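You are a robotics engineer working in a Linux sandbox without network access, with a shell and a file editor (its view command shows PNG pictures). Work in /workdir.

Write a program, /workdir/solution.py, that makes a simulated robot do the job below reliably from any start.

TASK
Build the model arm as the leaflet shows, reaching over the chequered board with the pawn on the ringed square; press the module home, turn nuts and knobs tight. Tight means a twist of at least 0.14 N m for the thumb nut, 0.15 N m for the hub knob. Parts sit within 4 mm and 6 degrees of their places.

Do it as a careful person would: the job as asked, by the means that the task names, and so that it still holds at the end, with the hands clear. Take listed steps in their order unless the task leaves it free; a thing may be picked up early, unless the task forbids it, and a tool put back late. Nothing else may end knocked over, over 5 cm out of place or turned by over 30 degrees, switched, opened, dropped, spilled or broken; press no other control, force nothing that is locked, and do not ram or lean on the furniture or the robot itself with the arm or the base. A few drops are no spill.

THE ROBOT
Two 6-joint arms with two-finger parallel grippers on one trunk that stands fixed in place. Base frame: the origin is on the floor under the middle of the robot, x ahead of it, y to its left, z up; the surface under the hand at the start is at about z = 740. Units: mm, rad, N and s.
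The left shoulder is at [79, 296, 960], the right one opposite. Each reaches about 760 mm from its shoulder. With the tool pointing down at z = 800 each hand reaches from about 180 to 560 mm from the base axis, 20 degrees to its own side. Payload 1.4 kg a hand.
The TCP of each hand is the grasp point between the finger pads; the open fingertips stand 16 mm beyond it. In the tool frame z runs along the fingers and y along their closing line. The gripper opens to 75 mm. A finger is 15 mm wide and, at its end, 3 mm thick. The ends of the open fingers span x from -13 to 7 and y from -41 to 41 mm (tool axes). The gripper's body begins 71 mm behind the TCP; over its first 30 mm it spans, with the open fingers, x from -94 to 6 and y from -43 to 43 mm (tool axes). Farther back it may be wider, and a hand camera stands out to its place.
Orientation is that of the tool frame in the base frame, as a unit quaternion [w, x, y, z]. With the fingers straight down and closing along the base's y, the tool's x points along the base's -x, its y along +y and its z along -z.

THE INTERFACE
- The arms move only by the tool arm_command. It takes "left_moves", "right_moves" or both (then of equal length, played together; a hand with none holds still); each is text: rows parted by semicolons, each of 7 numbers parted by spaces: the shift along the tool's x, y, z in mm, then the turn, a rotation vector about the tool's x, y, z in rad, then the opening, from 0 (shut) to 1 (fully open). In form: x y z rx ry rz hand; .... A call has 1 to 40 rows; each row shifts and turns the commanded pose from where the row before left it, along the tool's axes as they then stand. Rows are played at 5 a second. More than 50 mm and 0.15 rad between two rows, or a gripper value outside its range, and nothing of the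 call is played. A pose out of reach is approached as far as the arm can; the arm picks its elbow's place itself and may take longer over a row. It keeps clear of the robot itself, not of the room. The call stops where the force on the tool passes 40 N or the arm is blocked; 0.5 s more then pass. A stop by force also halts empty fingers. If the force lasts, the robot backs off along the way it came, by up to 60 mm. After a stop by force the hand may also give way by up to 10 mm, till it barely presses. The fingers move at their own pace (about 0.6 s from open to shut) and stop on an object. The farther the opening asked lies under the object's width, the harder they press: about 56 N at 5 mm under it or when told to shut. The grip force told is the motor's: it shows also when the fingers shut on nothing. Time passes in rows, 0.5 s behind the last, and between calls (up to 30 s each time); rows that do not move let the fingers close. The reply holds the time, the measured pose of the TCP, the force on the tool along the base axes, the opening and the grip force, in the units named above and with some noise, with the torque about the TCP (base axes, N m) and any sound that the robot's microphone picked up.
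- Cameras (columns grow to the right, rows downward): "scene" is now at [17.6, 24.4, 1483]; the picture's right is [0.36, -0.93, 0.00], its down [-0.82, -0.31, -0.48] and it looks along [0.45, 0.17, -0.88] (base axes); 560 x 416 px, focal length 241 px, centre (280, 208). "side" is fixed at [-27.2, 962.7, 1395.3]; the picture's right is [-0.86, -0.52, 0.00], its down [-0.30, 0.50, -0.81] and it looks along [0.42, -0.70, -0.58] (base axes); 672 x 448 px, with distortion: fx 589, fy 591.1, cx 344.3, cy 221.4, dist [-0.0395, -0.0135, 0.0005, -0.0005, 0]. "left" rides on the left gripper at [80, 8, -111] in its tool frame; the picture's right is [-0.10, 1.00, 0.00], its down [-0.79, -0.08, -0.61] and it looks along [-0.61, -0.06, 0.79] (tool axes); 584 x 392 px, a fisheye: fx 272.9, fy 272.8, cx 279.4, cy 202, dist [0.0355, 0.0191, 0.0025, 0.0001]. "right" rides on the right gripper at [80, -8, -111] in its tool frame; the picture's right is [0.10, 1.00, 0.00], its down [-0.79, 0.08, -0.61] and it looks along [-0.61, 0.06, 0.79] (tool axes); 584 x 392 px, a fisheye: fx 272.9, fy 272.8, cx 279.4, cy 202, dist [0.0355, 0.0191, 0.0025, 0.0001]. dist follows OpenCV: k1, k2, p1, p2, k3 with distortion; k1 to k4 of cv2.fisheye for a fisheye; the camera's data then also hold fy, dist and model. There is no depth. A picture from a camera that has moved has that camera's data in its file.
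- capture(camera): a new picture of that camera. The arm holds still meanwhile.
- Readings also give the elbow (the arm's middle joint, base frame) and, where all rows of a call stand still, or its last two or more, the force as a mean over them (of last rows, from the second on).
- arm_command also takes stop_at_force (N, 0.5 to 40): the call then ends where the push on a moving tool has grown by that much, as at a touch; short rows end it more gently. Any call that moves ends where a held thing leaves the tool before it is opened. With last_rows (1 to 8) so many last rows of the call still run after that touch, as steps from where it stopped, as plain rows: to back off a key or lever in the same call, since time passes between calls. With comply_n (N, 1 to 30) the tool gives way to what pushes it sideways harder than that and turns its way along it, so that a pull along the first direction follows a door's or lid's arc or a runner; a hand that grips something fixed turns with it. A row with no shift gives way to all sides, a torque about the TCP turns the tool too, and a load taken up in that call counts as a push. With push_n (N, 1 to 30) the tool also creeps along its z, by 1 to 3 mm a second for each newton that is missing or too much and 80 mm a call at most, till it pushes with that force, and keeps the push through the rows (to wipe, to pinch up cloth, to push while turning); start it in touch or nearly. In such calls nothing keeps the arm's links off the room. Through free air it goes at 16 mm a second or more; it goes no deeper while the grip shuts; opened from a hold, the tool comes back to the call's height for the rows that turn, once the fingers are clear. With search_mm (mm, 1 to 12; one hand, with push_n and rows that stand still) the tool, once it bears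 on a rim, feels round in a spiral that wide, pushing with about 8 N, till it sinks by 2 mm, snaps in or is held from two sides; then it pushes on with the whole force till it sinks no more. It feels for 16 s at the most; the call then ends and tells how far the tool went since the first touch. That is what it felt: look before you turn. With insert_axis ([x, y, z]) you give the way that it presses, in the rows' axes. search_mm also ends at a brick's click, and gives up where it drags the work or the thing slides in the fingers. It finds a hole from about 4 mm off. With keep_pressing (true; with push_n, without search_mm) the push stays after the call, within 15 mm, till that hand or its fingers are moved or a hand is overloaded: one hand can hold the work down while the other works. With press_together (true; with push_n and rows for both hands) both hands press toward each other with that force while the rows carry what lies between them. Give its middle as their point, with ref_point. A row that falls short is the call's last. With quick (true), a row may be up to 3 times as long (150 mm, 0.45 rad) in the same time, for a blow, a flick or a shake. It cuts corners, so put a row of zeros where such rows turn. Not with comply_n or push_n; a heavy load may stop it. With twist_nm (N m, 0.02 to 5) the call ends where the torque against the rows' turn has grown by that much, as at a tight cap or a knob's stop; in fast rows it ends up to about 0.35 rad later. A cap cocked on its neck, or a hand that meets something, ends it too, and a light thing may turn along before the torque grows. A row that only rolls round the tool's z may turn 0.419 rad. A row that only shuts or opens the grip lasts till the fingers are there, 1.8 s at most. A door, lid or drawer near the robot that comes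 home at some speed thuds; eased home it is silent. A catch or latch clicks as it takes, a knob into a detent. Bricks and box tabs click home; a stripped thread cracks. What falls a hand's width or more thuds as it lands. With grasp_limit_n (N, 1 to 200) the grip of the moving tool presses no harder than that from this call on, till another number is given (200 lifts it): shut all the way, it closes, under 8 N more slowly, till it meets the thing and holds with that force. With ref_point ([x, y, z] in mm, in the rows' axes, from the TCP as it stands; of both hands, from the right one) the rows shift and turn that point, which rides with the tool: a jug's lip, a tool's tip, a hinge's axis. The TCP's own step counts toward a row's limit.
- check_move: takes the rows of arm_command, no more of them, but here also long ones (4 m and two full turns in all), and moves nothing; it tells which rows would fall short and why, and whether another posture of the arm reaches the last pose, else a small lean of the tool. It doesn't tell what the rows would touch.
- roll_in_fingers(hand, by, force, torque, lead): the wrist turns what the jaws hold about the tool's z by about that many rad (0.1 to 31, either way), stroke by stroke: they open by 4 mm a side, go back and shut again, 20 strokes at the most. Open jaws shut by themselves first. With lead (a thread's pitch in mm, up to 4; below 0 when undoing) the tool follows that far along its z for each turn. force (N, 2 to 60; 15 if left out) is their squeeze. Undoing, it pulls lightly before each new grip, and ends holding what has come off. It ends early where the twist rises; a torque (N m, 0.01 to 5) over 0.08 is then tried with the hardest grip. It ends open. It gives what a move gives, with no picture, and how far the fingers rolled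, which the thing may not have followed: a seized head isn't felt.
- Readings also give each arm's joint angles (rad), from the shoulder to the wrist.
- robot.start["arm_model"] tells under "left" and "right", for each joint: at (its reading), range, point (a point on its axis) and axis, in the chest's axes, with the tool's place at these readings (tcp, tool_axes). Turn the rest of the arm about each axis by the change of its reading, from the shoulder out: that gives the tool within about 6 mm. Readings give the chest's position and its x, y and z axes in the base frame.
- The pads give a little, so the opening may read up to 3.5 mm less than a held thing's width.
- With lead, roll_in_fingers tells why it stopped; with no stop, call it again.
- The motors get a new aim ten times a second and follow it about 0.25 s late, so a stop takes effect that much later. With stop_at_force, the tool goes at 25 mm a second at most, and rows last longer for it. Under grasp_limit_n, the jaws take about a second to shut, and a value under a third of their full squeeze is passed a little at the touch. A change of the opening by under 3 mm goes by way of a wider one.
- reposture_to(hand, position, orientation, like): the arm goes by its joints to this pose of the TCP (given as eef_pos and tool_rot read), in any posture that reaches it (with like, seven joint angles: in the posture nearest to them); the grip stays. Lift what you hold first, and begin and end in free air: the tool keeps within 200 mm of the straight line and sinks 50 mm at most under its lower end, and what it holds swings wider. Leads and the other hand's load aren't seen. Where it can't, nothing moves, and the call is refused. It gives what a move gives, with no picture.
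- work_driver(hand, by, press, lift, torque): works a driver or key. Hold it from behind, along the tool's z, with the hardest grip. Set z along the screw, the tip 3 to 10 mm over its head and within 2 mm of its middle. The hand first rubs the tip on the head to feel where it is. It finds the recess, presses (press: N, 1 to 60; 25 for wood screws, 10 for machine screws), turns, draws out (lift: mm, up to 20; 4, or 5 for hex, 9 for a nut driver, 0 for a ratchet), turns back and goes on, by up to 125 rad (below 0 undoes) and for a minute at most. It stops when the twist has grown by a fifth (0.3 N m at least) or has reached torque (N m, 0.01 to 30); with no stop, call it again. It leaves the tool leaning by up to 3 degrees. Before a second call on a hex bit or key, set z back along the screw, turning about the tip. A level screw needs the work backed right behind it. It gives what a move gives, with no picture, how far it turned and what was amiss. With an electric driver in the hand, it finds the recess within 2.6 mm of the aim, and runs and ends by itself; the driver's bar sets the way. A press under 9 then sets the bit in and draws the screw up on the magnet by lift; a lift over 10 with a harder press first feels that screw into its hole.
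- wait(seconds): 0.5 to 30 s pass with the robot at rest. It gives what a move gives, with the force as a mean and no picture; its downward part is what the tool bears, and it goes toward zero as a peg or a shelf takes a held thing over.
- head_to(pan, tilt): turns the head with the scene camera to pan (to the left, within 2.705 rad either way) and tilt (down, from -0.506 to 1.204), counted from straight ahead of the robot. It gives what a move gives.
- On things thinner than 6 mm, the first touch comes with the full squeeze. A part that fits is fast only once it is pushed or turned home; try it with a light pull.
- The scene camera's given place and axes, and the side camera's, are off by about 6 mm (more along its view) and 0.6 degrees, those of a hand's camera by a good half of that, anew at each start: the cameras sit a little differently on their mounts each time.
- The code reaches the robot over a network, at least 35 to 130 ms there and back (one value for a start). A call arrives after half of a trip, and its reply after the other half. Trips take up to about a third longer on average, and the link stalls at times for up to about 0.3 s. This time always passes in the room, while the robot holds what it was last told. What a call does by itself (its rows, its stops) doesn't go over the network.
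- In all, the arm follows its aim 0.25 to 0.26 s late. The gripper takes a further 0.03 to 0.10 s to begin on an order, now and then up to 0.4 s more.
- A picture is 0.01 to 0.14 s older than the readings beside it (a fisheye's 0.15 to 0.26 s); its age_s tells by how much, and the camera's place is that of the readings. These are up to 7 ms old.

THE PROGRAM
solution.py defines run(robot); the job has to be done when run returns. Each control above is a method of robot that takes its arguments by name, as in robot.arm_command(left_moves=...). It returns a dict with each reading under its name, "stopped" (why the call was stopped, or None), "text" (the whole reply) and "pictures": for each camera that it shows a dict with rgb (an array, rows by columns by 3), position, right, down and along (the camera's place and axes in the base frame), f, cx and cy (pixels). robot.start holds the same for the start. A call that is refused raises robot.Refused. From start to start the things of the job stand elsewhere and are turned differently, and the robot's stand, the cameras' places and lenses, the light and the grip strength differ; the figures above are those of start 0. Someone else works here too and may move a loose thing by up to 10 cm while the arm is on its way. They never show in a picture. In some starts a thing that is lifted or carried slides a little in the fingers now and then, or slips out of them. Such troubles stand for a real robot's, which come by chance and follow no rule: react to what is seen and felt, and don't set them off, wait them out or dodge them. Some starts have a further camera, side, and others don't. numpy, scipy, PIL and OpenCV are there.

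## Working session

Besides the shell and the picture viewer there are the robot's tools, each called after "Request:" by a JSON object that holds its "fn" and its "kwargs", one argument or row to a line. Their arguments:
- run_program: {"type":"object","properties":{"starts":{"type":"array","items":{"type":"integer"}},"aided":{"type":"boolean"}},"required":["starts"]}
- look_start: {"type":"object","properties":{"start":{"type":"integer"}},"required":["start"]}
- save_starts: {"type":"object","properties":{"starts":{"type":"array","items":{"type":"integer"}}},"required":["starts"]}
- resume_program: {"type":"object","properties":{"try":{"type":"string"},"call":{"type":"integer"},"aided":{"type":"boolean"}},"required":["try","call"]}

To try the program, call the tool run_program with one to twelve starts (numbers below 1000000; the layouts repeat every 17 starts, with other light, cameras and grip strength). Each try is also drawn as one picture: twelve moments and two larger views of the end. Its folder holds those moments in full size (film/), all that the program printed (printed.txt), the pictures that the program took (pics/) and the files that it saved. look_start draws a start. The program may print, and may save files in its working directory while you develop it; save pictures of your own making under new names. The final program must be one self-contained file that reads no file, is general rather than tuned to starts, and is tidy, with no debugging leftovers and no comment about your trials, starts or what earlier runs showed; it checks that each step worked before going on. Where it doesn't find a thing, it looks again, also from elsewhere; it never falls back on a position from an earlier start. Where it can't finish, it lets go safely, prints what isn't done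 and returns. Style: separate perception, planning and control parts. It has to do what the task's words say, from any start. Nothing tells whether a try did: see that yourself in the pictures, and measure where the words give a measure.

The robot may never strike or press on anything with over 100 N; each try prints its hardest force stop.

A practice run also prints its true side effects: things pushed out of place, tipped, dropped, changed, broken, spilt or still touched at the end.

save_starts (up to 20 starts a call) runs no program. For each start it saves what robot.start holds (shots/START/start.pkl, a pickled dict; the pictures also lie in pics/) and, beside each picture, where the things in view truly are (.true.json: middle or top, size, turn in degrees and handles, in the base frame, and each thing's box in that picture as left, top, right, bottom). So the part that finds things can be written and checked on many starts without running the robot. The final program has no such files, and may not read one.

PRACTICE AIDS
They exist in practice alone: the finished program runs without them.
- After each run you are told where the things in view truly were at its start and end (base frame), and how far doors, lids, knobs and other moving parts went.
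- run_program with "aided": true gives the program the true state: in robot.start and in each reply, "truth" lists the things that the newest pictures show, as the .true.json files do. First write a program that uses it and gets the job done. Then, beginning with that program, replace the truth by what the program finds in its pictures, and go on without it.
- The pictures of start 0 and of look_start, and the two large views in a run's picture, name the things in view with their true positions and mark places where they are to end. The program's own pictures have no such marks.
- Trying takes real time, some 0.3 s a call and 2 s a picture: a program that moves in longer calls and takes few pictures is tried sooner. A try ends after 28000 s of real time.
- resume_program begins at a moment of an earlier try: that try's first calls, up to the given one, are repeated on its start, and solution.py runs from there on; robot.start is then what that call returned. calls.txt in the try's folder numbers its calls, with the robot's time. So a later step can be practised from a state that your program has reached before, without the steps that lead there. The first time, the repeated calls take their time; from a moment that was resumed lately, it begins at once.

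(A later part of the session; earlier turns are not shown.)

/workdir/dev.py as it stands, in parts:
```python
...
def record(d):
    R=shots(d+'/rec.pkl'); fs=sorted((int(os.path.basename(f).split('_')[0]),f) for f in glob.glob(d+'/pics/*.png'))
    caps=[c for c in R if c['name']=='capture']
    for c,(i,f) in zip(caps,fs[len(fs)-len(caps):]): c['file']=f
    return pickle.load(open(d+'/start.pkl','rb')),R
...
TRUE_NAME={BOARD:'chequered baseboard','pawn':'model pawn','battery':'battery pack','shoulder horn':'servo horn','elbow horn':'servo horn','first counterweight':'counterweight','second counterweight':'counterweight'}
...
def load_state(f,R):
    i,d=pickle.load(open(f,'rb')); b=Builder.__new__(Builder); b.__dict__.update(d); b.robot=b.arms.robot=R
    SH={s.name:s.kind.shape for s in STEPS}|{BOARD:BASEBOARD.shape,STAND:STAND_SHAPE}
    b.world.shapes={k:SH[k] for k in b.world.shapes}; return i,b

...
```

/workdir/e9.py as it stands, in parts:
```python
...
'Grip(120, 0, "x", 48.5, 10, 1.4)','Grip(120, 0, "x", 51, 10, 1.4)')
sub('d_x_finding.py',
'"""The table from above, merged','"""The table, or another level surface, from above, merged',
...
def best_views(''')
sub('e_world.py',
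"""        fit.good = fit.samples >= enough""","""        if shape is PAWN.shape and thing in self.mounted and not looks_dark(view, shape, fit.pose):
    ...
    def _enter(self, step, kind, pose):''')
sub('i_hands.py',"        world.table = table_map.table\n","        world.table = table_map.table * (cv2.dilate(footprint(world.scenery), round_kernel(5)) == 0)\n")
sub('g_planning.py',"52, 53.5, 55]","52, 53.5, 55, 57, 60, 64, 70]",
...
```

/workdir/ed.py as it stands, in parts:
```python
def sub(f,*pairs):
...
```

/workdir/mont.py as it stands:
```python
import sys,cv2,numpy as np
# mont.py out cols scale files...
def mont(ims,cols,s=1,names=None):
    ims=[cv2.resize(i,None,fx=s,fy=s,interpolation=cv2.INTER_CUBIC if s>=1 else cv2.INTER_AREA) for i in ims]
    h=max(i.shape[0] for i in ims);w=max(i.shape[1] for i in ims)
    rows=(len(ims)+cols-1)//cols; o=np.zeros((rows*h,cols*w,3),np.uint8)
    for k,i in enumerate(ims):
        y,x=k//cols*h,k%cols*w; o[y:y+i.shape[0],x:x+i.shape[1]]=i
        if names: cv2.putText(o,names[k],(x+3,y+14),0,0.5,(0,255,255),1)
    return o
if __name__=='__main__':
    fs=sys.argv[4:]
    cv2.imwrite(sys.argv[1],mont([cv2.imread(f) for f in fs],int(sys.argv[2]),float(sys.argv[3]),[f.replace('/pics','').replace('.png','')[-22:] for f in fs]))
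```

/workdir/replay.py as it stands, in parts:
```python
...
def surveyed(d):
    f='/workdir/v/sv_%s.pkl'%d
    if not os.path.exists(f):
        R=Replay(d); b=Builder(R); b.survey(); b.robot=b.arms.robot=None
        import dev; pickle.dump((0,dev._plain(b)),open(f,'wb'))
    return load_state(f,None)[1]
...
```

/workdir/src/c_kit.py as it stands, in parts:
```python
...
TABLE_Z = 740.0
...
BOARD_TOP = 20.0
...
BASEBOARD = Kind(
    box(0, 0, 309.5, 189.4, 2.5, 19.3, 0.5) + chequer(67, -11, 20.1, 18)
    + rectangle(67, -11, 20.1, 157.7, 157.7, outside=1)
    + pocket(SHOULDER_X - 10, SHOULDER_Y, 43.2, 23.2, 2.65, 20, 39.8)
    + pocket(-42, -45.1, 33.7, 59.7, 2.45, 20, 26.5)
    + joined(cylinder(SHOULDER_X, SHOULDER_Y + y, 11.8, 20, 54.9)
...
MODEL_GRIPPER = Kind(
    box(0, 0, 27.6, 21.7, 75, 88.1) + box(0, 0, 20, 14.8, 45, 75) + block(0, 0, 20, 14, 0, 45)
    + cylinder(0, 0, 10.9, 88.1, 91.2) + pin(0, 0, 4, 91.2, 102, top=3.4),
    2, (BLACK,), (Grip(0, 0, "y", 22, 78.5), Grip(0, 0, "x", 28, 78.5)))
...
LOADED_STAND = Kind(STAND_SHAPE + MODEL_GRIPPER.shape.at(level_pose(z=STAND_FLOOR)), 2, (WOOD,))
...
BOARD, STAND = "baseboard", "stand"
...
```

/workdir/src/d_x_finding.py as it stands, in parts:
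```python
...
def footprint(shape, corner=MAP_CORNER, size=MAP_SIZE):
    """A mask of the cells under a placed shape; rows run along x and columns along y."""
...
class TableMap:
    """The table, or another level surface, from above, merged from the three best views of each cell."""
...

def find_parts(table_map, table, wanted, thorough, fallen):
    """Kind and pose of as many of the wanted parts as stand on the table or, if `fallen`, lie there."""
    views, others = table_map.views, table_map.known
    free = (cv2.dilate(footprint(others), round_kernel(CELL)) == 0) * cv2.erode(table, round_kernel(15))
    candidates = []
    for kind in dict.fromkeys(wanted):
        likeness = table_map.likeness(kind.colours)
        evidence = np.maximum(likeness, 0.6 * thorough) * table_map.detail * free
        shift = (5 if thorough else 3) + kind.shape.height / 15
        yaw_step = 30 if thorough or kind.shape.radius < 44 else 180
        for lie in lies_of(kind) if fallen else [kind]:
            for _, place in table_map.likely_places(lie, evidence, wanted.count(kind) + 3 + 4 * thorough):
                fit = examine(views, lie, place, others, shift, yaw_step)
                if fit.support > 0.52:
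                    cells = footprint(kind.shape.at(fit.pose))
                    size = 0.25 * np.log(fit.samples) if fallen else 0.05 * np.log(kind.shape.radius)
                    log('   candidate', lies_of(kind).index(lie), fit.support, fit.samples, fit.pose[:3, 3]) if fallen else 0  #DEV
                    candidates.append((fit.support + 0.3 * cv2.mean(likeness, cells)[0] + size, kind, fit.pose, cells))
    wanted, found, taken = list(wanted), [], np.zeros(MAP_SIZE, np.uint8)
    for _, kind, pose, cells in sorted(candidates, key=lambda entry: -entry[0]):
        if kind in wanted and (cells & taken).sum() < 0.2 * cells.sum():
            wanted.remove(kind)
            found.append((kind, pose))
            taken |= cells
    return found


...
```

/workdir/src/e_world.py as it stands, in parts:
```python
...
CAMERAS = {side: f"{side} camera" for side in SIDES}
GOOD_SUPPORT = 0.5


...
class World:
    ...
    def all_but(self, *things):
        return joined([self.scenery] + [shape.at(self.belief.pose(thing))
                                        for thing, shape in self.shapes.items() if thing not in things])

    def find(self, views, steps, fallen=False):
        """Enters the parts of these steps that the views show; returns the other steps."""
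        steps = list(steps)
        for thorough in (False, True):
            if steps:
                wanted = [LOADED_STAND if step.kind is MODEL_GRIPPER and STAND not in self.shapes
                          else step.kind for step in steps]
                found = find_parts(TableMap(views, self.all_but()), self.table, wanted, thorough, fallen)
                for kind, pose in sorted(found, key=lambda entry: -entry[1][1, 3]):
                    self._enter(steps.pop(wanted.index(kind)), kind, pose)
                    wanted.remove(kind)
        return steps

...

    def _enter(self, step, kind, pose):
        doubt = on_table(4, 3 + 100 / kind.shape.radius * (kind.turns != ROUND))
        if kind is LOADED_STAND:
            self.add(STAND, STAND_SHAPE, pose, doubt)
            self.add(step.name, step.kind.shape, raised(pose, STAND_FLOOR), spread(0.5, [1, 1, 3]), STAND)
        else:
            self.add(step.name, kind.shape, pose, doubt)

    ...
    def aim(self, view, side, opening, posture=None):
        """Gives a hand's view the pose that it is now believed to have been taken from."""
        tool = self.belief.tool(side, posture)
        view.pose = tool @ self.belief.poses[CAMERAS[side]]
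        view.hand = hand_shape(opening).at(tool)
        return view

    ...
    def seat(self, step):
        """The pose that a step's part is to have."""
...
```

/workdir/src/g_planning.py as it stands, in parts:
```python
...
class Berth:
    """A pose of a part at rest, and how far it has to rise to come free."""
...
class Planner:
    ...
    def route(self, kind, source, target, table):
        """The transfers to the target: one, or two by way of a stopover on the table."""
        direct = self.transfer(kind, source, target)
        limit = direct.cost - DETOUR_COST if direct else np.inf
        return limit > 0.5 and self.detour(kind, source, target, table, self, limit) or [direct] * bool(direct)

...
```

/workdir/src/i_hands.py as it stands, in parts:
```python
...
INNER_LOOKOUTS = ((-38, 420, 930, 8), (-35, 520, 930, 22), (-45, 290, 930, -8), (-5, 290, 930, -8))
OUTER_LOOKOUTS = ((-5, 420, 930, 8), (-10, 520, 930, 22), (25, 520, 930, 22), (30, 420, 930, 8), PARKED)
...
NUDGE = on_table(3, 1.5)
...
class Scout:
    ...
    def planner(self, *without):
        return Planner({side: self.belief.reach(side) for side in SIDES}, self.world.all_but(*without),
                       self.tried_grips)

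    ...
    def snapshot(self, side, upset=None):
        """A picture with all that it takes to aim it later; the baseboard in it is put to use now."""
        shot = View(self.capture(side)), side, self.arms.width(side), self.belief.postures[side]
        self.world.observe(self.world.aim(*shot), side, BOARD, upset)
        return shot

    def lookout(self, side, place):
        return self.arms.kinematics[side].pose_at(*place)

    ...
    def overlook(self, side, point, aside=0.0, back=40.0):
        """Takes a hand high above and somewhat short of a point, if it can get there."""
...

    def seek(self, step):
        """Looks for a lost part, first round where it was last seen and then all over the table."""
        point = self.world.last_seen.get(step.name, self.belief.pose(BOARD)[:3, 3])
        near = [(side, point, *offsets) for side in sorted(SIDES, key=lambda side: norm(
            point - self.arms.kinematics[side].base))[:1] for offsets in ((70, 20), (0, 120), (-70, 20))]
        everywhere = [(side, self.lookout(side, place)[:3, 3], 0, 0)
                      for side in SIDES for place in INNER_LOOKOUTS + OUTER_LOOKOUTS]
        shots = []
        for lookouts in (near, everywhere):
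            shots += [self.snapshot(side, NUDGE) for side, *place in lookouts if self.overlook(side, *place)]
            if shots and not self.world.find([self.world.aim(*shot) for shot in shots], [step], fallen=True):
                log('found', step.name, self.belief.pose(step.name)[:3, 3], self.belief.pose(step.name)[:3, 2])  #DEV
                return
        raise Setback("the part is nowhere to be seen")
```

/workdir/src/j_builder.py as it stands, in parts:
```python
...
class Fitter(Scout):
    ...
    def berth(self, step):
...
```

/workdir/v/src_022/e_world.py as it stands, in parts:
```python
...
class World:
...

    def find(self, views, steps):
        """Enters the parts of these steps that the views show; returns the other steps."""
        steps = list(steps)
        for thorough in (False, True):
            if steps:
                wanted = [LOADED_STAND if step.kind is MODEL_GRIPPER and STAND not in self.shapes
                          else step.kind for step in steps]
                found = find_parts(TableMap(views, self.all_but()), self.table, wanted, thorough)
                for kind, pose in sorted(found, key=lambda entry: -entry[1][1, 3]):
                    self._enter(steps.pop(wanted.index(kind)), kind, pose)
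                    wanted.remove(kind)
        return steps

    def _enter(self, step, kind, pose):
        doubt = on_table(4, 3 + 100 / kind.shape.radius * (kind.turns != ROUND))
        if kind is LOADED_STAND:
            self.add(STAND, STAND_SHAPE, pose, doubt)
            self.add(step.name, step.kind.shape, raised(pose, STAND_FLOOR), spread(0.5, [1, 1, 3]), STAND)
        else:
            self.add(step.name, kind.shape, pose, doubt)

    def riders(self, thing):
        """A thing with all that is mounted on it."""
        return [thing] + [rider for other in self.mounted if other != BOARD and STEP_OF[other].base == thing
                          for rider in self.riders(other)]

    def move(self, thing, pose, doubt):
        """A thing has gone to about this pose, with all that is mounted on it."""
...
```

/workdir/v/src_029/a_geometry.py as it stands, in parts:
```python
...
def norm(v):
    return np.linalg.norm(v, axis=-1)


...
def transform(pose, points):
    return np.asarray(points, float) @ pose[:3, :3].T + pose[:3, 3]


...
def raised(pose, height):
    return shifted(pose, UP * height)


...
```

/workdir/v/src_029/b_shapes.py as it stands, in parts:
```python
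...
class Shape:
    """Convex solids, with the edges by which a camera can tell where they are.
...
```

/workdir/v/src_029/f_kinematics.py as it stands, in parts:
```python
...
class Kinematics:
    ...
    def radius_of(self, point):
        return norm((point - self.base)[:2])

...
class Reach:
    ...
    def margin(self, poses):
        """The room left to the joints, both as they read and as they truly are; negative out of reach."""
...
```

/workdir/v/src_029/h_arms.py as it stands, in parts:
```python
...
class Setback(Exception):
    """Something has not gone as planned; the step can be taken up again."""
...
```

```bash
cd /workdir; cat ed.py; cat > e10.py <<'EOF'
from ed import sub
sub('d_x_finding.py',
'''def find_parts(table_map, table, wanted, thorough, fallen):
    """Kind and pose of as many of the wanted parts as stand on the table or, if `fallen`, lie there."""''',
'''def find_parts(table_map, table, wanted, thorough, fallen=False, least_support=0.52):
    """Kind and pose of as many of the wanted parts as stand on the table or, if `fallen`, lie there."""''',
'''                if fit.support > 0.52:
                    cells = footprint(kind.shape.at(fit.pose))
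''','''                cells = footprint(kind.shape.at(fit.pose))
                if fit.support > least_support and cv2.mean(table, cells)[0] > 0.8:
''')
sub('e_world.py',
('    def find(self, views, steps, fallen=False):','    def _enter('),
'''    def find(self, views, steps):
        """Enters the parts of these steps that the views show; returns the other steps."""
        steps = list(steps)
        for thorough in (False, True):
            if steps:
                wanted = [self._sought(step) for step in steps]
                found = find_parts(TableMap(views, self.all_but()), self.table, wanted, thorough)
                for kind, pose in sorted(found, key=lambda entry: -entry[1][1, 3]):
                    self._enter(steps.pop(wanted.index(kind)), kind, pose)
                    wanted.remove(kind)
        return steps

    def find_lost(self, views, step, least_support):
        """Enters a part if the views show it, any way up, on the table or the baseboard; tells whether they do."""
        slab, *fixtures = BASEBOARD.shape.at(self.belief.pose(BOARD)).solids
        table = TableMap(views, self.all_but()), self.table
        board = TableMap(views, self.all_but(BOARD) + Shape(fixtures), TABLE_Z + BOARD_TOP), footprint(Shape([slab]))
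        for surface, thorough in ((table, False), (board, False), (table, True)):
            for kind, pose in find_parts(*surface, [self._sought(step)], thorough, True, least_support):
                self._enter(step, kind, pose)
                return True
        return False

    def _sought(self, step):
        return LOADED_STAND if step.kind is MODEL_GRIPPER and STAND not in self.shapes else step.kind

''')
sub('i_hands.py',
('    def seek(self, step):','        raise Setback("the part is nowhere'),
'''    def seek(self, step):
        """Looks for a lost part: round where it was last seen, round the baseboard, and all over the table.

        A faint likeness counts only when there is nothing better anywhere.
        """
        def around(point):
            side = min(SIDES, key=lambda side: self.arms.kinematics[side].radius_of(point))
            return [(side, point, *offsets) for offsets in ((70, 20), (0, 120), (-70, 20))]

        world, board = self.world, self.belief.pose(BOARD)
        near = around(world.last_seen.get(step.name, board[:3, 3]))
        middle = [lookout for y in (90, -90) for lookout in around(board[:3, 3] + (0, y, 0))]
        everywhere = [(side, self.lookout(side, place)[:3, 3], 0, 0)
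                      for side in SIDES for place in INNER_LOOKOUTS + OUTER_LOOKOUTS]
        shots = []
        for lookouts in (near, middle, everywhere, []):
            shots += [self.snapshot(side, NUDGE) for side, *place in lookouts if self.overlook(side, *place)]
            views = [world.aim(*shot) for shot in shots]
            if views and world.find_lost(views, step, SURE_SUPPORT if lookouts else GOOD_SUPPORT + 0.04):
                log('found', step.name, self.belief.pose(step.name)[:3, 3], self.belief.pose(step.name)[:3, 2])  #DEV
                return
''')
sub('e_world.py','GOOD_SUPPORT = 0.5\n','GOOD_SUPPORT, SURE_SUPPORT = 0.5, 0.64\n')
EOF
python e10.py; sed -n 45,80p src/e_world.py; tail -30 src/i_hands.py; cat src/c_kit.py
```

```text
def sub(f,*pairs):
    p='/workdir/src/'+f; s=open(p).read()
    for a,b in zip(pairs[::2],pairs[1::2]):
        if isinstance(a,tuple):
            i=s.index(a[0]); j=s.index(a[1],i+1) if a[1] else len(s); s=s[:i]+b+s[j:]
        else:
            assert s.count(a)==1,(f,s.count(a),a); s=s.replace(a,b)
    open(p,'w').write(s)
        """Enters the parts of these steps that the views show; returns the other steps."""
        steps = list(steps)
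        for thorough in (False, True):
            if steps:
                wanted = [self._sought(step) for step in steps]
                found = find_parts(TableMap(views, self.all_but()), self.table, wanted, thorough)
                for kind, pose in sorted(found, key=lambda entry: -entry[1][1, 3]):
                    self._enter(steps.pop(wanted.index(kind)), kind, pose)
                    wanted.remove(kind)
        return steps

    def find_lost(self, views, step, least_support):
        """Enters a part if the views show it, any way up, on the table or the baseboard; tells whether they do."""
        slab, *fixtures = BASEBOARD.shape.at(self.belief.pose(BOARD)).solids
        table = TableMap(views, self.all_but()), self.table
        board = TableMap(views, self.all_but(BOARD) + Shape(fixtures), TABLE_Z + BOARD_TOP), footprint(Shape([slab]))
        for surface, thorough in ((table, False), (board, False), (table, True)):
            for kind, pose in find_parts(*surface, [self._sought(step)], thorough, True, least_support):
                self._enter(step, kind, pose)
                return True
        return False

    def _sought(self, step):
        return LOADED_STAND if step.kind is MODEL_GRIPPER and STAND not in self.shapes else step.kind

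    def _enter(self, step, kind, pose):
        doubt = on_table(4, 3 + 100 / kind.shape.radius * (kind.turns != ROUND))
        if kind is LOADED_STAND:
            self.add(STAND, STAND_SHAPE, pose, doubt)
            self.add(step.name, step.kind.shape, raised(pose, STAND_FLOOR), spread(0.5, [1, 1, 3]), STAND)
        else:
            self.add(step.name, kind.shape, pose, doubt)

    def riders(self, thing):
        """A thing with all that is mounted on it."""
        return [thing] + [rider for other in self.mounted if other != BOARD and STEP_OF[other].base == thing
        """Finds the baseboard anew, with all that is mounted on it."""
        self.park()
        belief, board = self.belief, self.scan(find_baseboard)
        self.world.move(BOARD, belief.pose(BOARD) if board is None else board, on_table(10, 1.5))
        for side in SIDES:
            if side == belief.carriers.get(self.held, side) and self.overlook(side, belief.pose(BOARD)[:3, 3]):
                self.snapshot(side, NUDGE)

    def seek(self, step):
        """Looks for a lost part: round where it was last seen, round the baseboard, and all over the table.

        A faint likeness counts only when there is nothing better anywhere.
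        """
        def around(point):
            side = min(SIDES, key=lambda side: self.arms.kinematics[side].radius_of(point))
            return [(side, point, *offsets) for offsets in ((70, 20), (0, 120), (-70, 20))]

        world, board = self.world, self.belief.pose(BOARD)
        near = around(world.last_seen.get(step.name, board[:3, 3]))
        middle = [lookout for y in (90, -90) for lookout in around(board[:3, 3] + (0, y, 0))]
        everywhere = [(side, self.lookout(side, place)[:3, 3], 0, 0)
                      for side in SIDES for place in INNER_LOOKOUTS + OUTER_LOOKOUTS]
        shots = []
        for lookouts in (near, middle, everywhere, []):
            shots += [self.snapshot(side, NUDGE) for side, *place in lookouts if self.overlook(side, *place)]
            views = [world.aim(*shot) for shot in shots]
            if views and world.find_lost(views, step, SURE_SUPPORT if lookouts else GOOD_SUPPORT + 0.04):
                log('found', step.name, self.belief.pose(step.name)[:3, 3], self.belief.pose(step.name)[:3, 2])  #DEV
                return
        raise Setback("the part is nowhere to be seen")
@dataclass(frozen=True)
class Grip:
    """Two faces to hold a part by: their middle, the line between them and the tips' height.

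    For more reach the jaws may come down askew and bring the part round as they
    shut: by `swing` about the vertical and by `roll` about the faces' length.
    """
    x: float
    y: float
    across: str
    width: float
    tip: float
    cost: float = 0.0
    swing: float = 0.0
    roll: float = 0.0

    @property
    def askew(self):
        return bool(self.swing or self.roll)


@dataclass(eq=False)
class Kind:
    """A kind of part, upright or fallen; `turns` is how often it looks the same in a full turn.

    A fallen part has the pose `lie` in a level frame on the table, in which its grips are
    given. A quarter turn makes it the kind `righted`.
    """
    shape: Shape
    turns: int
    colours: tuple
    grips: tuple = ()
    lie: np.ndarray = field(default_factory=make_pose)
    righted: "Kind" = None

    @cached_property
    def resting(self):
        """The shape in the level frame."""
        return self.shape.at(self.lie)

    def settled(self, pose, level):
        """The pose at rest on a level surface that is nearest to this one."""
        frame = pose @ inverse(self.lie)
        return level_pose(*frame[:2, 3], level, yaw_of(frame)) @ self.lie


def bar_grips(across, width, places):
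    """Grips across a bar at places along it, of which the first is the best."""
    return tuple(Grip(place * (across == "y"), place * (across == "x"), across, width, 1.2,
                      abs(place - places[0]) / 50 + np.sqrt(abs(swing) / 30) + abs(roll) * (2.2 if swing else 0.8),
                      swing * DEG, roll * 3.3 / (width + 3))
                 for place in places for swing in range(-60, 61, 12) for roll in (0, -1, 1))


def hub_holes(z):
    return hole(0, 0, z, 5.5) + joined(hole(x, y, z, 4.6) for x, y in four(8.45, 8.45))


# A colour is a range of hue (degrees), of saturation and of brightness, with the table as grey 1.
GREY = ((-180, 360), (0, 0.2), (0.55, 9))
BLACK = ((-180, 360), (0, 0.25), (0, 0.6))
WOOD = ((15, 48), (0.3, 0.75), (0.4, 9))
YELLOW = ((36, 62), (0.4, 1), (0.4, 9))
ORANGE = ((5, 28), (0.5, 1), (0.4, 9))
RED = ((-20, 12), (0.3, 1), (0.3, 9))
PURPLE = ((255, 310), (0.25, 1), (0.2, 9))
BLUE = ((200, 240), (0.3, 1), (0.2, 9))
GREEN = ((120, 170), (0.3, 1), (0.2, 9))

TABLE_Z = 740.0
ROUND = 24
BOARD_TOP = 20.0
SHOULDER_X, SHOULDER_Y, POST_Y = -90.0, 47.0, 33.0
BASEBOARD = Kind(
    box(0, 0, 309.5, 189.4, 2.5, 19.3, 0.5) + chequer(67, -11, 20.1, 18)
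    + rectangle(67, -11, 20.1, 157.7, 157.7, outside=1)
    + pocket(SHOULDER_X - 10, SHOULDER_Y, 43.2, 23.2, 2.65, 20, 39.8)
    + pocket(-42, -45.1, 33.7, 59.7, 2.45, 20, 26.5)
    + joined(cylinder(SHOULDER_X, SHOULDER_Y + y, 11.8, 20, 54.9)
             + pin(SHOULDER_X, SHOULDER_Y + y, 5, 54.9, 74) for y in (-POST_Y, POST_Y))
    + joined(cylinder(x - 110.1, y - 53, 7.5, 20, 24.5) + pin(x - 110.1, y - 53, 4.6, 24.5, 31, top=3.2)
             for x, y in four(26, 16)),
    1, (WOOD, RED))
PAWN = Kind(
    cone(0, 0, 0, 3, 13.6, 13.6) + circle(0, 0, 0.5, 13.6) + cone(0, 0, 4, 14, 10.4, 5.4)
    + cone(0, 0, 14.3, 16, 8.8, 8.8, 0.5) + cone(0, 0, 19, 22.5, 8.6, 8.6)
    + cone(0, 0, 22.5, 25, 8, 4, 0.3) + circle(0, 0, 21.8, 8.4),
    ROUND, (BLACK,), (Grip(0, 0, "y", 9, 10),))
BATTERY = Kind(
    box(0, 0, 32, 58, 0, 18.3) + joined(line((-15, y, 18.3), (15, y, 18.3)) for y in (-11.8, 11.8)),
    2, (YELLOW, BLACK), (Grip(0, 0, "x", 32, 9.5), Grip(0, 0, "y", 58, 9.5, 0.2)))
DRIVER_BOARD = Kind(
    box(0, 0, 62, 42, 0, 1.6, rounding=2) + joined(hole(x, y, 1.6, 4.8) for x, y in four(26, 16))
    + box(8, 0, 15.7, 7.8, 1.6, 7.8) + box(-24.5, 0, 8.9, 17.9, 1.6, 14.8)
    + cylinder(-12, 12, 7.2, 1.6, 13),
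    1, (BLUE, GREEN), (Grip(8, 0, "y", 8, 2.5), Grip(-24.5, 0, "y", 18, 5, 0.2),
                       Grip(8, 0, "x", 16, 2.5, 0.3), Grip(-24.5, 0, "x", 9, 5, 0.3)))
MODULE = Kind(
    box(0, 0, 22.4, 14.5, 0, 18) + rectangle(0, 0, 18, 14.3, 10.3, outside=-1),
    2, (RED,), (Grip(0, 0, "y", 15, 7), Grip(0, 0, "x", 22, 7, 0.1)))
SERVO_SHAPE = (
    box(0, 0, 39.9, 20, 0, 35) + box(0, 0, 54, 18.2, 24.5, 26.8) + cylinder(10, 0, 15.6, 35, 43)
    + box(10, 0, 7.8, 7.8, 43, 50.7) + pin(10, 0, 5, 50.7, 72, 2)
    + joined(circle(x, y, 26.8, 3.1) for x, y in four(23.7, 4.8)))
SERVO_GRIPS = (Grip(0, 0, "y", 20, 23.5), Grip(0, 0, "x", 54, 19, 0.4), Grip(10, 0, "any", 5, 54, 0.9))
SHOULDER_SERVO = Kind(SERVO_SHAPE, 1, (BLACK,), SERVO_GRIPS)
ELBOW_SERVO = Kind(SERVO_SHAPE, 1, (BLUE,), SERVO_GRIPS)
CLAMP_BAR = Kind(
    box(0, 0, 24.7, 87.8, 0, 6.8, rounding=5) + hole(0, 0, 6.8, 17.2)
    + hole(0, -POST_Y, 6.8, 5.75) + hole(0, POST_Y, 6.8, 5.75),
    2, (GREY,), bar_grips("x", 25, (0, -22, 22)))
THUMB_NUT = Kind(cylinder(0, 0, 20.4, 3, 14.2) + hole(0, 0, 14.2, 4.9) + cylinder(0, 0, 12, 0, 3),
                 ROUND, (YELLOW,), (Grip(0, 0, "y", 21, 5),))
HORN = Kind(
    cylinder(0, 0, 33.9, 0, 8.8) + rectangle(0, 0, 8.8, 7.8, 7.8, 3)
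    + joined(pin(x, y, 4.1, 8.8, 15.3) for x, y in four(8.48, 8.48)),
    4, (GREY,), (Grip(0, 0, "any", 34, 1.2),))
UPPER_ARM = Kind(
    box(34, 0, 220, 31.2, 0, 7, rounding=4) + pocket(120, 0, 43.1, 23.1, 2.7, 7, 27) + hub_holes(7)
    + cylinder(-58, 0, 29.4, 7, 11.2) + pin(-58, 0, 7.8, 11.2, 47),
    1, (ORANGE,), bar_grips("y", 31, (20, 0, 45, -25, 70))
    + (Grip(-58, 0, "any", 8, 15, 1.2), Grip(120, 0, "x", 51, 10, 1.4)))
HUB_KNOB = Kind(cylinder(0, 0, 25, 0.6, 14.2) + hole(0, 0, 14.2, 5) + block(0, 0, 9, 9, 0, 0.6),
                ROUND, (BLACK,), (Grip(0, 0, "y", 25, 4),))
COUNTERWEIGHT = Kind(cylinder(0, 0, 30.3, 0, 14.6) + hole(0, 0, 14.6, 8.1),
                     ROUND, (YELLOW,), (Grip(0, 0, "y", 30, 4),))
FOREARM = Kind(
    box(19.4, 0, 162, 29.2, 0, 7.1, rounding=4) + pocket(85, 0, 23.4, 17.5, 2.6, 7.1, 17.6)
    + pocket(-45, 0, 25.8, 14.9, 2, 7.1, 16.4) + hub_holes(7.1),
    1, (GREEN,), bar_grips("y", 29, (15, 0, 50)))
MODEL_GRIPPER = Kind(
    box(0, 0, 27.6, 21.7, 75, 88.1) + box(0, 0, 20, 14.8, 45, 75) + block(0, 0, 20, 14, 0, 45)
    + cylinder(0, 0, 10.9, 88.1, 91.2) + pin(0, 0, 4, 91.2, 102, top=3.4),
    2, (BLACK,), (Grip(0, 0, "y", 22, 78.5), Grip(0, 0, "x", 28, 78.5)))
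STAND_SHAPE = box(0, 0, 60, 60, 0, 6.3) + pocket(0, 0, 24.6, 18.6, 7.2, 6.3, 61)
STAND_FLOOR, STAND_DEPTH = 8.0, 53.0
LOADED_STAND = Kind(STAND_SHAPE + MODEL_GRIPPER.shape.at(level_pose(z=STAND_FLOOR)), 2, (WOOD,))
FINGER_SERVO = Kind(
    box(0, 0, 23, 11.9, 0, 22.7) + cylinder(0, 0, 10.9, 22.7, 25.8) + pin(0, 0, 4, 25.8, 37, top=3.4),
    2, (PURPLE,), (Grip(0, 0, "y", 12, 12.5), Grip(0, 0, "x", 23, 12.5, 0.1),
                  Grip(0, 0, "any", 4, 28, 0.9)))
PUSH_ROD = Kind(
    box(0, 0, 142, 12, 0, 6.6, rounding=3) + hole(-65, 0, 6.6, 4.8) + hole(65, 0, 6.6, 4.8),
    2, (GREY,), bar_grips("y", 12, (0, -25, 25, -50, 50, -64, 64)))

# The quarter turns after which a dropped part may come to rest.
FALLS = {PAWN: (1,), BATTERY: (1,), MODULE: (1, 2), SHOULDER_SERVO: (1, -1), ELBOW_SERVO: (1, -1),
         THUMB_NUT: (1, 2), HUB_KNOB: (1,), COUNTERWEIGHT: (1,), MODEL_GRIPPER: (1,), FINGER_SERVO: (1,)}


def toppled(kind, grip, quarters, righted):
    """The kind of a part that has fallen over about the line between a grip's faces."""
    axis = np.eye(3)["xy".index(grip.across)]
    lie = min((kind.shape.grounded(make_pose(axes=rotation(axis * (90 * quarters + more) * DEG)))
               for more in range(-20, 21)), key=lambda pose: transform(pose, kind.shape.centre_of_mass)[2])
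    spots = transform(lie, [UP * (grip.tip + higher) for higher in (3, 6)])
    grips = tuple(Grip(x, y, grip.across, grip.width, max(z - 7, 1.2), 0.2 * index)
                  for index, (x, y, z) in enumerate(spots))
    return Kind(kind.shape, kind.turns if quarters == 2 else 1, kind.colours, grips, lie, righted)


@cache
def lies_of(kind):
    """A kind of part upright, and in each of the ways that it may lie after a fall."""
    lies = [kind]
    for grip, quarters in itertools.product(kind.grips, FALLS.get(kind, ())):
        if grip.across != "any":
            lies.append(toppled(kind, grip, quarters, lies[-1] if quarters == 2 else kind))
    return lies


@cache
def firmly_held(kind):
    """A kind of part with only those grips by which it can be twisted."""
    return replace(kind, grips=tuple(grip for grip in kind.grips if grip.across != "any" and not grip.askew))


def lie_at(kind, pose):
    """The kind, upright or fallen, of a part that has this pose."""
    return min(lies_of(kind), key=lambda lie: tilt_of(pose @ inverse(lie.lie)))


@dataclass(eq=False)
class Step:
    """A part and its seat on an earlier one, which it first meets `entry` above the seat.

    A part that is pressed or screwed home slides down only till `drive` above its seat.
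    `hurdle` is how much higher than the entry it has to pass on its way there. A part that
    sits on the pins of others is centred on these.
    """
    name: str
    kind: Kind
    base: str
    seat: np.ndarray
    entry: float
    landmarks: tuple = ()
    drive: float = 0.0
    hurdle: float = 0.0
    pins: tuple = ()


BOARD, STAND = "baseboard", "stand"
SCREWED = (THUMB_NUT, HUB_KNOB)
LINKS = (UPPER_ARM, FOREARM)
BARS, BAR_HEIGHT = (*LINKS, CLAMP_BAR, PUSH_ROD), 6.8
SHOULDER_PARTS = ("clamp bar", "shoulder servo")
ELBOW_PARTS = ("upper arm", "elbow servo")
STEPS = (
    Step("pawn", PAWN, BOARD, level_pose(40, -38, BOARD_TOP), 0),
    Step("battery", BATTERY, BOARD, level_pose(-42, -45, BOARD_TOP), 6.5),
    Step("driver board", DRIVER_BOARD, BOARD, level_pose(-110, -53, 25), 6),
    Step("module", MODULE, "driver board", level_pose(8, 0, 1.8), 6, ("driver board",), drive=2),
    Step("shoulder servo", SHOULDER_SERVO, BOARD, level_pose(SHOULDER_X - 10, SHOULDER_Y, BOARD_TOP), 20),
    Step("clamp bar", CLAMP_BAR, BOARD, level_pose(SHOULDER_X, SHOULDER_Y, 55.4), 18.6, hurdle=18),
    Step("first thumb nut", THUMB_NUT, BOARD, level_pose(SHOULDER_X, SHOULDER_Y + POST_Y, 62.2), 11.8,
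         drive=5.3),
    Step("second thumb nut", THUMB_NUT, BOARD, level_pose(SHOULDER_X, SHOULDER_Y - POST_Y, 62.2), 11.8,
         drive=5.3),
    Step("shoulder horn", HORN, "shoulder servo", level_pose(10, 0, 43.5), 28.5, SHOULDER_PARTS),
    Step("upper arm", UPPER_ARM, "shoulder servo", level_pose(10, 0, 53.1), 18.9,
         (*SHOULDER_PARTS, "shoulder horn"), pins=("shoulder horn",)),
    Step("shoulder knob", HUB_KNOB, "shoulder servo", level_pose(10, 0, 60.2), 11.8,
         ("upper arm", "shoulder servo"), drive=5.3),
    Step("first counterweight", COUNTERWEIGHT, "upper arm", level_pose(-58, 0, 12), 35, ("upper arm",)),
    Step("second counterweight", COUNTERWEIGHT, "upper arm", level_pose(-58, 0, 27), 20, ("upper arm",)),
    Step("elbow servo", ELBOW_SERVO, "upper arm", level_pose(120, 0, 7), 20, ("upper arm",)),
    Step("elbow horn", HORN, "elbow servo", level_pose(10, 0, 43.5), 28.5, ELBOW_PARTS),
    Step("forearm", FOREARM, "elbow servo", level_pose(10, 0, 53.1, -90 * DEG), 18.9,
         (*ELBOW_PARTS, "elbow horn"), pins=("elbow horn",)),
    Step("elbow knob", HUB_KNOB, "elbow servo", level_pose(10, 0, 60.2), 11.8, ("forearm", *ELBOW_PARTS),
         drive=5.3),
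    Step("model gripper", MODEL_GRIPPER, "forearm", level_pose(85, 0, -57.2), 75, ("forearm",)),
    Step("finger servo", FINGER_SERVO, "forearm", level_pose(-45, 0, 7.4), 9, ("forearm",)),
    Step("push rod", PUSH_ROD, "forearm", level_pose(20, 0, 34.2), 10.4,
         ("forearm", "finger servo", "model gripper"), pins=("finger servo", "model gripper")),
)
STEP_OF = {step.name: step for step in STEPS}
STOWING = Step("model gripper", MODEL_GRIPPER, STAND, level_pose(z=STAND_FLOOR), STAND_DEPTH, (STAND,))


def leaflet_pose(thing):
    """The pose on the baseboard that the leaflet shows for a part."""
    return np.eye(4) if thing == BOARD else leaflet_pose(STEP_OF[thing].base) @ STEP_OF[thing].seat


LEAFLET_SHAPE = (box(149, 0, 298, 422, -3, 0, 0) + rectangle(149, 0, 0, 298, 422)).at(
    make_pose(axes=rotation((0, -60 * DEG, 0))))
```

```bash
cd /workdir; cat fake.py | head -80; rm -f v/sv_*.pkl; (time python fake.py 0 2>&1 | tail -8 | cut -c1-300) & (time python replay.py 029_start133 029_start124 2>&1 | cut -c1-250); wait
```

```text
"""A kinematic stand-in that replays survey pictures, to catch coding slips."""
from dev import *
import dev
class Fake:
    Refused=RuntimeError
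    def __init__(s,n):
        s.d='runs/006_start%d'%n; s.start,s.R=record(s.d); s.r=dict(s.start); s.K={k:Kinematics(s.start['arm_model'][k],make_pose(s.start['chest position'])) for k in SIDES}
        s.C={k:quaternion_pose(s.r[k+'_eef_pos'],s.r[k+'_tool_rot']) for k in SIDES}; s.w=0; s.pics=0; s.calls=0
    def head_to(s,**k): return s.r
    def capture(s,camera): s.pics+=1; return {'pictures':{camera:picture(s.d,s.R[2])[1] if camera=='scene' else s.start['pictures'][camera]}}
    def arm_command(s,**kw):
        r=dict(s.r,stopped=None,text='heard: snap',pictures={}); s.calls+=1
        for k in SIDES:
            if k+'_moves' in kw:
                rows=[np.array(x.split(),float) for x in kw[k+'_moves'].split(';')]; assert len(rows)<=40
                for x in rows:
                    assert norm(x[:3])<=50 and norm(x[3:6])<=.15*(1+2*(kw.get('quick',0))) and 0<=x[6]<=1; s.C[k]=s.C[k]@make_pose(x[:3],rotation(x[3:6])); q=s.K[k].joints(s.C[k])
                    if not ((q>s.K[k].limits[:,0]-[0,0,.11,0,0,0])&(q<s.K[k].limits[:,1])).all(): print('LIMIT',q)
                r[k+'_eef_pos']=s.C[k][:3,3]; r[k+'_joint angles']=np.insert(q,2,0); r[k+'_gripper_width']=max(x[6]*75,s.w); r[k+'_torque']=[0,0,.3]
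        if 'twist_nm' in kw:
            s.k=getattr(s,'k',0)+1
            if s.k%6 in (5,0): r['stopped']='torque grew'
        r['t']+=len(rows)*.2+.6; s.r=r; return r
if __name__=='__main__':
  for n in map(int,sys.argv[1:]):
    f=Fake(n); b=Builder(f); t0=time.time(); w=b.world
    for s in SIDES: w.mount_camera(s,f.start['pictures'][s],75)
    b.arms.sweep({s:b.lookout(s,PARKED) for s in SIDES})
    B,L,F,cl,w.table=pickle.load(open('v/found%d.pkl'%n,'rb')); w.add(BOARD,BASEBOARD.shape,B,on_table(1,1)); w.scenery=LEAFLET_SHAPE.at(L)+Shape(cl); dev.find_parts=lambda *a:[(getattr(dev,k),P) for k,P in F]; dev.TableMap=lambda *a:0; w.find([],STEPS)
    dev.locate=lambda v,s,p,c,*a,**k:Fit(p,c*.5,.9,1000,0); dev.log=lambda *a:print(*a[:4]) if a[0] in("SETBACK","== fetch"," rake?") else 0
    def pick(step,t,p=b.pick): f.w=t.grip.width-1; p(step,t)
    b.pick=pick
    def push(step,side,tools,p=b.push):
        P=b.belief.pose(step.name); d=(tools[-1]-tools[0])[:3,3]*(1,1,0); print('push',step.name,P[:2,3],d)
        E=min(pushes(step.kind,P),key=lambda e:norm(e[1]-d)+norm(e[0]-transform(tools[0],(0,0,16))))[2]
        b.seek=lambda st:w.add(st.name,st.kind.shape,E,on_table(2,2)); p(step,side,tools); del b.seek
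    b.push=push
    for st in STEPS:
        try: b.take_step(st)
        except Setback as e: print(n,st.name,e); break
    print(n,'t',f.r['t'],f.pics,f.calls,'cpu',time.time()-t0); dev.locate=locate
== fetch second thumb nut left 0.6382271468144045
== fetch shoulder horn left 0.6382271468144045
== fetch push rod right 1.4290592192511056
SETBACK pawn the part does not sit right
0 t 993.1999999999981 77 553 cpu 34.21234369277954
029_start133
  ('left', [-0.1, 0.4, 0.3, 1.6, -0.7, 0.3], [9.0, 1.0, -4.0])
  ('right', [0.0, 0.4, -0.1, 0.2, 1.0, -3.1], [1.0, 5.0, -3.0])
  ('shoulder servo', [622.0, 591.0], ('left', 2.4, 54, 0.0, 0.0, 37))
  ('clamp bar', [722.0, 458.0], ('left', 5.6, 1.2, -0.84, 0.0, 54))
  ('push rod', [667.0, 110.0], ('left', 6.1, 1.2, 0.42, 0.22, 32))
029_start124
  ('left', [0.1, 0.4, -0.7, -3.3, -0.1, 1.1], [-16.0, 2.0, -2.0])
  ('right', [-0.2, 0.7, -0.2, -0.5, -1.5, -0.9], [-1.0, -1.0, -5.0])
  ('second thumb nut', [733.0, 206.0], ('left', 3.9, 1.2, 0.0, 0.0, 54))
  ('push rod', [717.0, -6.0], None)
real	0m34.962s
user	0m34.344s
sys	0m0.277s

real	0m44.767s
user	0m43.323s
sys	0m0.362s
```

```bash
cd /workdir; cat dev.py; ls -d runs/02[789]_* | tr '\n' ' '; cat t82.py
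```

```text
import glob,pickle,os,sys,time,json
os.environ.setdefault('OPENBLAS_NUM_THREADS','1')
for _f in sorted(glob.glob('/workdir/src/*.py')): exec(compile(open(_f).read(),_f,'exec'))
from mont import mont
np.set_printoptions(suppress=True,precision=2,linewidth=170)
def shots(f):
    o=[];h=open(f,'rb')
    while True:
        try:o.append(pickle.load(h))
        except Exception: return o
def overlay(view,shapes,others=None,size=500,pad=12,gamma=0.7,box_=None):
    others=others or Shape()
    px=[view.visible_edges(s,others)[1] for s in shapes]; a=np.concatenate(px)
    if len(a)==0: a=np.array([[0,0],[583,391.]])
    c=(a.min(0)+a.max(0))/2; h=(a.max(0)-a.min(0)).max()/2+pad
    if box_ is not None: c,h=np.array(box_[:2],float),box_[2]
    s=size/(2*h); M=np.array([[s,0,size/2-s*c[0]],[0,s,size/2-s*c[1]]])
    im=cv2.warpAffine(view.image,M,(size,size),flags=cv2.INTER_CUBIC)
    im=np.ascontiguousarray((255*(im.clip(0,255)/255)**gamma).astype(np.uint8)[...,::-1])
    for p,col in zip(px,[(0,255,0),(255,0,255),(255,255,0),(0,0,255)]*9):
        for u in p@M[:,:2].T+M[:,2]: cv2.circle(im,tuple(np.rint(u*16).astype(int)),12,col,-1,cv2.LINE_AA,4)
    return im
def sv(step): return np.r_[step[:3],step[3:]/DEG].round(2)
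def record(d):
    R=shots(d+'/rec.pkl'); fs=sorted((int(os.path.basename(f).split('_')[0]),f) for f in glob.glob(d+'/pics/*.png'))
    caps=[c for c in R if c['name']=='capture']
    for c,(i,f) in zip(caps,fs[len(fs)-len(caps):]): c['file']=f
    return pickle.load(open(d+'/start.pkl','rb')),R
def picture(d,c):
    (k,p),=c['reply']['pictures'].items(); return k,dict(p,rgb=cv2.imread(c['file'])[...,::-1])

_LOG={}
def log(*a):
    a=[str(x).replace('np.float64','') if isinstance(x,list) else x for x in a]
    if 'f' in _LOG:
        R=_LOG['R']; print('%d t%.0f'%(R.n,R.last['t']),*[np.round(x,2) if isinstance(x,float) else ('['+' '.join('%.1f'%y for y in x)+']') if isinstance(x,np.ndarray) and x.ndim==1 else x for x in a],file=_LOG['f'],flush=True)
def note_fit(view,thing,fit):
    if 'g' in _LOG: pickle.dump((_LOG['R'].n,thing,view.pose,fit.pose,fit.support,view.hand.solids),_LOG['g']); _LOG['g'].flush()
def start_log(robot):
    from rec import Rec
    R=Rec(robot); _LOG.update(R=R,f=open('log.txt','w'),g=open('fits.pkl','wb'),h=open('errs.pkl','wb')); R.log=log; return R

OPT={}
TRUE_NAME={BOARD:'chequered baseboard','pawn':'model pawn','battery':'battery pack','shoulder horn':'servo horn','elbow horn':'servo horn','first counterweight':'counterweight','second counterweight':'counterweight'}
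def truth_of(b,thing):
    T=[t for t in b.robot.truth if t['name']==TRUE_NAME.get(thing,thing)]
    m=transform(b.belief.pose(thing),b.world.shapes[thing].middle)
    return min(T,key=lambda t:norm(m-t['centre'])) if T else None
def check(b,thing,show=True):
    """Logs belief minus truth, both relative to the baseboard."""
    if 'f' not in _LOG or not getattr(b.robot,'truth',None) or thing not in b.world.shapes: return
    t,tb=truth_of(b,thing),truth_of(b,BOARD)
    if not t or not tb: return
    if thing==BOARD: return log('   truth board',tb['centre'],tb['yaw'],tb['tilt'])
    B=b.belief.pose(BOARD); TB=level_pose(*tb['centre'][:2],740,tb['yaw']*DEG)
    P=TB@inverse(B)@b.belief.pose(thing); m=transform(P,b.world.shapes[thing].middle); k=[s for s in STEPS if s.name==thing][0].kind
    e=np.r_[m-t['centre'],wrap(yaw_of(P)/DEG-t['yaw'],360/k.turns)*(k.turns!=ROUND)]
    ray=unit(transform(b.belief.pose(thing),b.world.shapes[thing].middle)-b.belief.pose(CAMERAS[b.side])[:3,3])
    pickle.dump((b.robot.n,thing,b.held==thing,e,ray,t,tb),_LOG['h']); _LOG['h'].flush()
    if show: log('   truth',thing,'err',e,'in board',transform(inverse(TB),t['centre']),'yaw',wrap(t['yaw']-tb['yaw'],360),'tilt',t['tilt'],'board',tb['centre'][:2],tb['yaw'])
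def save_state(b,i):
    r=b.robot; b.robot=b.arms.robot=None
    pickle.dump((i,_plain(b)),open('state_%d.pkl'%r.n,'wb')); b.robot=b.arms.robot=r; log('STATE',r.n,i)
def load_state(f,R):
    i,d=pickle.load(open(f,'rb')); b=Builder.__new__(Builder); b.__dict__.update(d); b.robot=b.arms.robot=R
    SH={s.name:s.kind.shape for s in STEPS}|{BOARD:BASEBOARD.shape,STAND:STAND_SHAPE}
    b.world.shapes={k:SH[k] for k in b.world.shapes}; return i,b

def quaternion_pose(position, quaternion):
    w, *vector = quaternion
    return make_pose(position, rotation(unit(vector) * 2 * np.arctan2(norm(vector), w)))
def _plain(b):
    import copy
    d={k:v for k,v in b.__dict__.items() if not callable(v)}; w=copy.copy(b.world); w.__dict__={k:v for k,v in w.__dict__.items() if not callable(v)}; d['world']=w; return d
runs/027_start31 runs/027_start35 runs/027_start37 runs/027_start40 runs/027_start41 runs/027_start42 runs/027_start43 runs/027_start45 runs/027_start46 runs/027_start50 runs/027_start73 runs/027_start90 runs/028_start31 runs/028_start45 runs/028_start46 runs/028_start73 runs/029_start102 runs/029_start103 runs/029_start104 runs/029_start106 runs/029_start107 runs/029_start112 runs/029_start113 runs/029_start114 runs/029_start115 runs/029_start116 runs/029_start124 runs/029_start133 from dev import *
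f=sys.argv[1]
i,b=load_state('/workdir/runs/%s.pkl'%f,None); st=STEPS[i]; print(st.name)
pl=b.planner(st.name); src=b.berth(st); tg=Berth(b.world.seat(st),st.entry+st.hurdle)
grips,held,app=grasps_of(st.kind)
for side in SIDES:
  r=pl.reaches[side]
  for g,h in zip(grips,held):
    out=[]
    for be in (src,tg):
        T=be.pose@h; rise=headroom(st.kind,g,be); m=np.minimum(r.margin(T),r.margin(np.array([raised(t,rise) for t in T]))); k=m.argmax()
        out.append((round(float(r.margin(T[k])),2),round(float(r.margin(raised(T[k],rise))),2),pl.opening_at(T[k],g.width,75)[1]))
    if max(min(o[:2]) for o in out)>-0.1: print(side,g.across,round(np.arcsin(-h[0][2,0])/DEG),out)
```

```bash
cd /workdir; cat rec.py; cat > t91.py <<'EOF'
from replay import *
for d in sys.argv[1:]:
    b=surveyed(d); S,R=record('runs/'+d); T=[]
    for r in [S]+[c['reply'] for c in R[:40] if isinstance(c.get('reply'),dict)]:
        for t in r.get('truth') or []:
            T.append(t)
    if not T: print(d,'no truth'); continue
    out=[]
    for st in STEPS:
        if st.name not in b.world.shapes: out.append(st.name+' MISSING'); continue
        m=transform(b.belief.pose(st.name),b.world.shapes[st.name].middle)
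        c=[t for t in T if t['name']==TRUE_NAME.get(st.name,st.name)]
        if c:
            e=min(norm((m-t['centre'])[:2]) for t in c)
            if e>22: out.append('%s %.0f'%(st.name,e))
    print(d,int(d.split('start')[1])%17,out,flush=True)
EOF
(python t91.py 029_start102 029_start103 029_start104 029_start106 029_start107 029_start133 027_start37 027_start40 027_start41 > v/t91a.txt 2>&1 &  python t91.py 029_start112 029_start113 029_start114 029_start115 029_start116 029_start124 027_start42 027_start43 027_start50 > v/t91b.txt 2>&1; wait); cat v/t91a.txt v/t91b.txt | cut -c1-250
```

```text
"""Development only: records every call and reply."""
import pickle,time
class Rec:
    def __init__(s,robot):
        s._r=robot; s.start=robot.start; s.Refused=robot.Refused; s.tag=''; s._f=open('rec.pkl','wb'); s.n=0; s.last=robot.start; s.cap=1e9; s.truth=None
        pickle.dump(robot.start,open('start.pkl','wb'))
    def __getattr__(s,name):
        def call(**kw):
            if s.last['t']>s.cap: raise s.Late()
            r=getattr(s._r,name)(**kw); s.n+=1
            if 't' in r: s.last=r
            s.truth=r.get('truth')
            if name!='capture':
                x=[l for l in r['text'].split('\n') if not l.startswith(('stops so far','t:','left_','right_','left joints','right joints','chest','head pan'))]
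                if x and 'log' in s.__dict__: s.log('  TEXT',' | '.join(x)[:400])
            q=dict(r); q['pictures']={k:{a:b for a,b in p.items() if a!='rgb'} for k,p in r.get('pictures',{}).items()}
            pickle.dump(dict(n=s.n,name=name,kw=kw,tag=s.tag,reply=q),s._f); s._f.flush()
            return r
        return call
029_start102 0 []
029_start103 1 []
029_start104 2 []
029_start106 4 []
029_start107 5 []
029_start133 14 []
027_start37 3 []
027_start40 6 []
027_start41 7 []
029_start112 10 []
029_start113 11 []
029_start114 12 []
029_start115 13 []
029_start116 14 []
029_start124 5 []
027_start42 8 []
027_start43 9 []
027_start50 16 []
```

```bash
cd /workdir; ls runs/029_start116/state_* runs/029_start133/state_* | tr '\n' ' '; cat > t92.py <<'EOF'
from dev import *
for f in sys.argv[1:]:
    i,b=load_state('/workdir/runs/%s.pkl'%f,None); st=STEPS[i%100]; t0=time.time()
    pl=b.planner(st.name); src=b.berth(st); tg=Berth(b.world.seat(st),st.entry+st.hurdle)
    r=pl.route(st.kind,src,tg,b.world.table)
    print(f,st.name,src.pose[:3,3],tg.pose[:3,3],[(t.side,round(t.cost,1),t.grip.across,round(np.arcsin(-(t.grasp)[2,0])/DEG),pl.reaches[t.side].margin(src.pose@t.grasp),pl.reaches[t.side].margin(t.target.pose@t.grasp),pl.reaches[t.side].margin(raised(t.target.pose@t.grasp,87))) for t in r],time.time()-t0)
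EOF
grep STATE runs/029_start133/log.txt | tail -3; python t92.py 029_start116/state_949
```

```text
runs/029_start116/state_157.pkl runs/029_start116/state_176.pkl runs/029_start116/state_197.pkl runs/029_start116/state_229.pkl runs/029_start116/state_252.pkl runs/029_start116/state_276.pkl runs/029_start116/state_36.pkl runs/029_start116/state_415.pkl runs/029_start116/state_492.pkl runs/029_start116/state_520.pkl runs/029_start116/state_540.pkl runs/029_start116/state_655.pkl runs/029_start116/state_675.pkl runs/029_start116/state_697.pkl runs/029_start116/state_719.pkl runs/029_start116/state_755.pkl runs/029_start116/state_793.pkl runs/029_start116/state_949.pkl runs/029_start116/state_963.pkl runs/029_start133/state_1135.pkl runs/029_start133/state_1149.pkl runs/029_start133/state_123.pkl runs/029_start133/state_144.pkl runs/029_start133/state_166.pkl runs/029_start133/state_187.pkl runs/029_start133/state_208.pkl runs/029_start133/state_235.pkl runs/029_start133/state_36.pkl runs/029_start133/state_376.pkl runs/029_start133/state_454.pkl runs/029_start133/state_477.pkl runs/029_start133/state_498.pkl runs/029_start133/state_610.pkl runs/029_start133/state_632.pkl runs/029_start133/state_651.pkl runs/029_start133/state_672.pkl runs/029_start133/state_712.pkl runs/029_start133/state_755.pkl 755 t1458 STATE 755 16
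1135 t1995 STATE 1135 17
1149 t2012 STATE 1149 117
029_start116/state_949 model gripper [641.64 -70.18 748.  ] [498.61 141.05 817.31] [('left', np.float64(3.7), 'y', 57, np.float64(0.20276769620257878), np.float64(0.8074830240520996), np.float64(0.7048379194939303))] 0.04832649230957031
```

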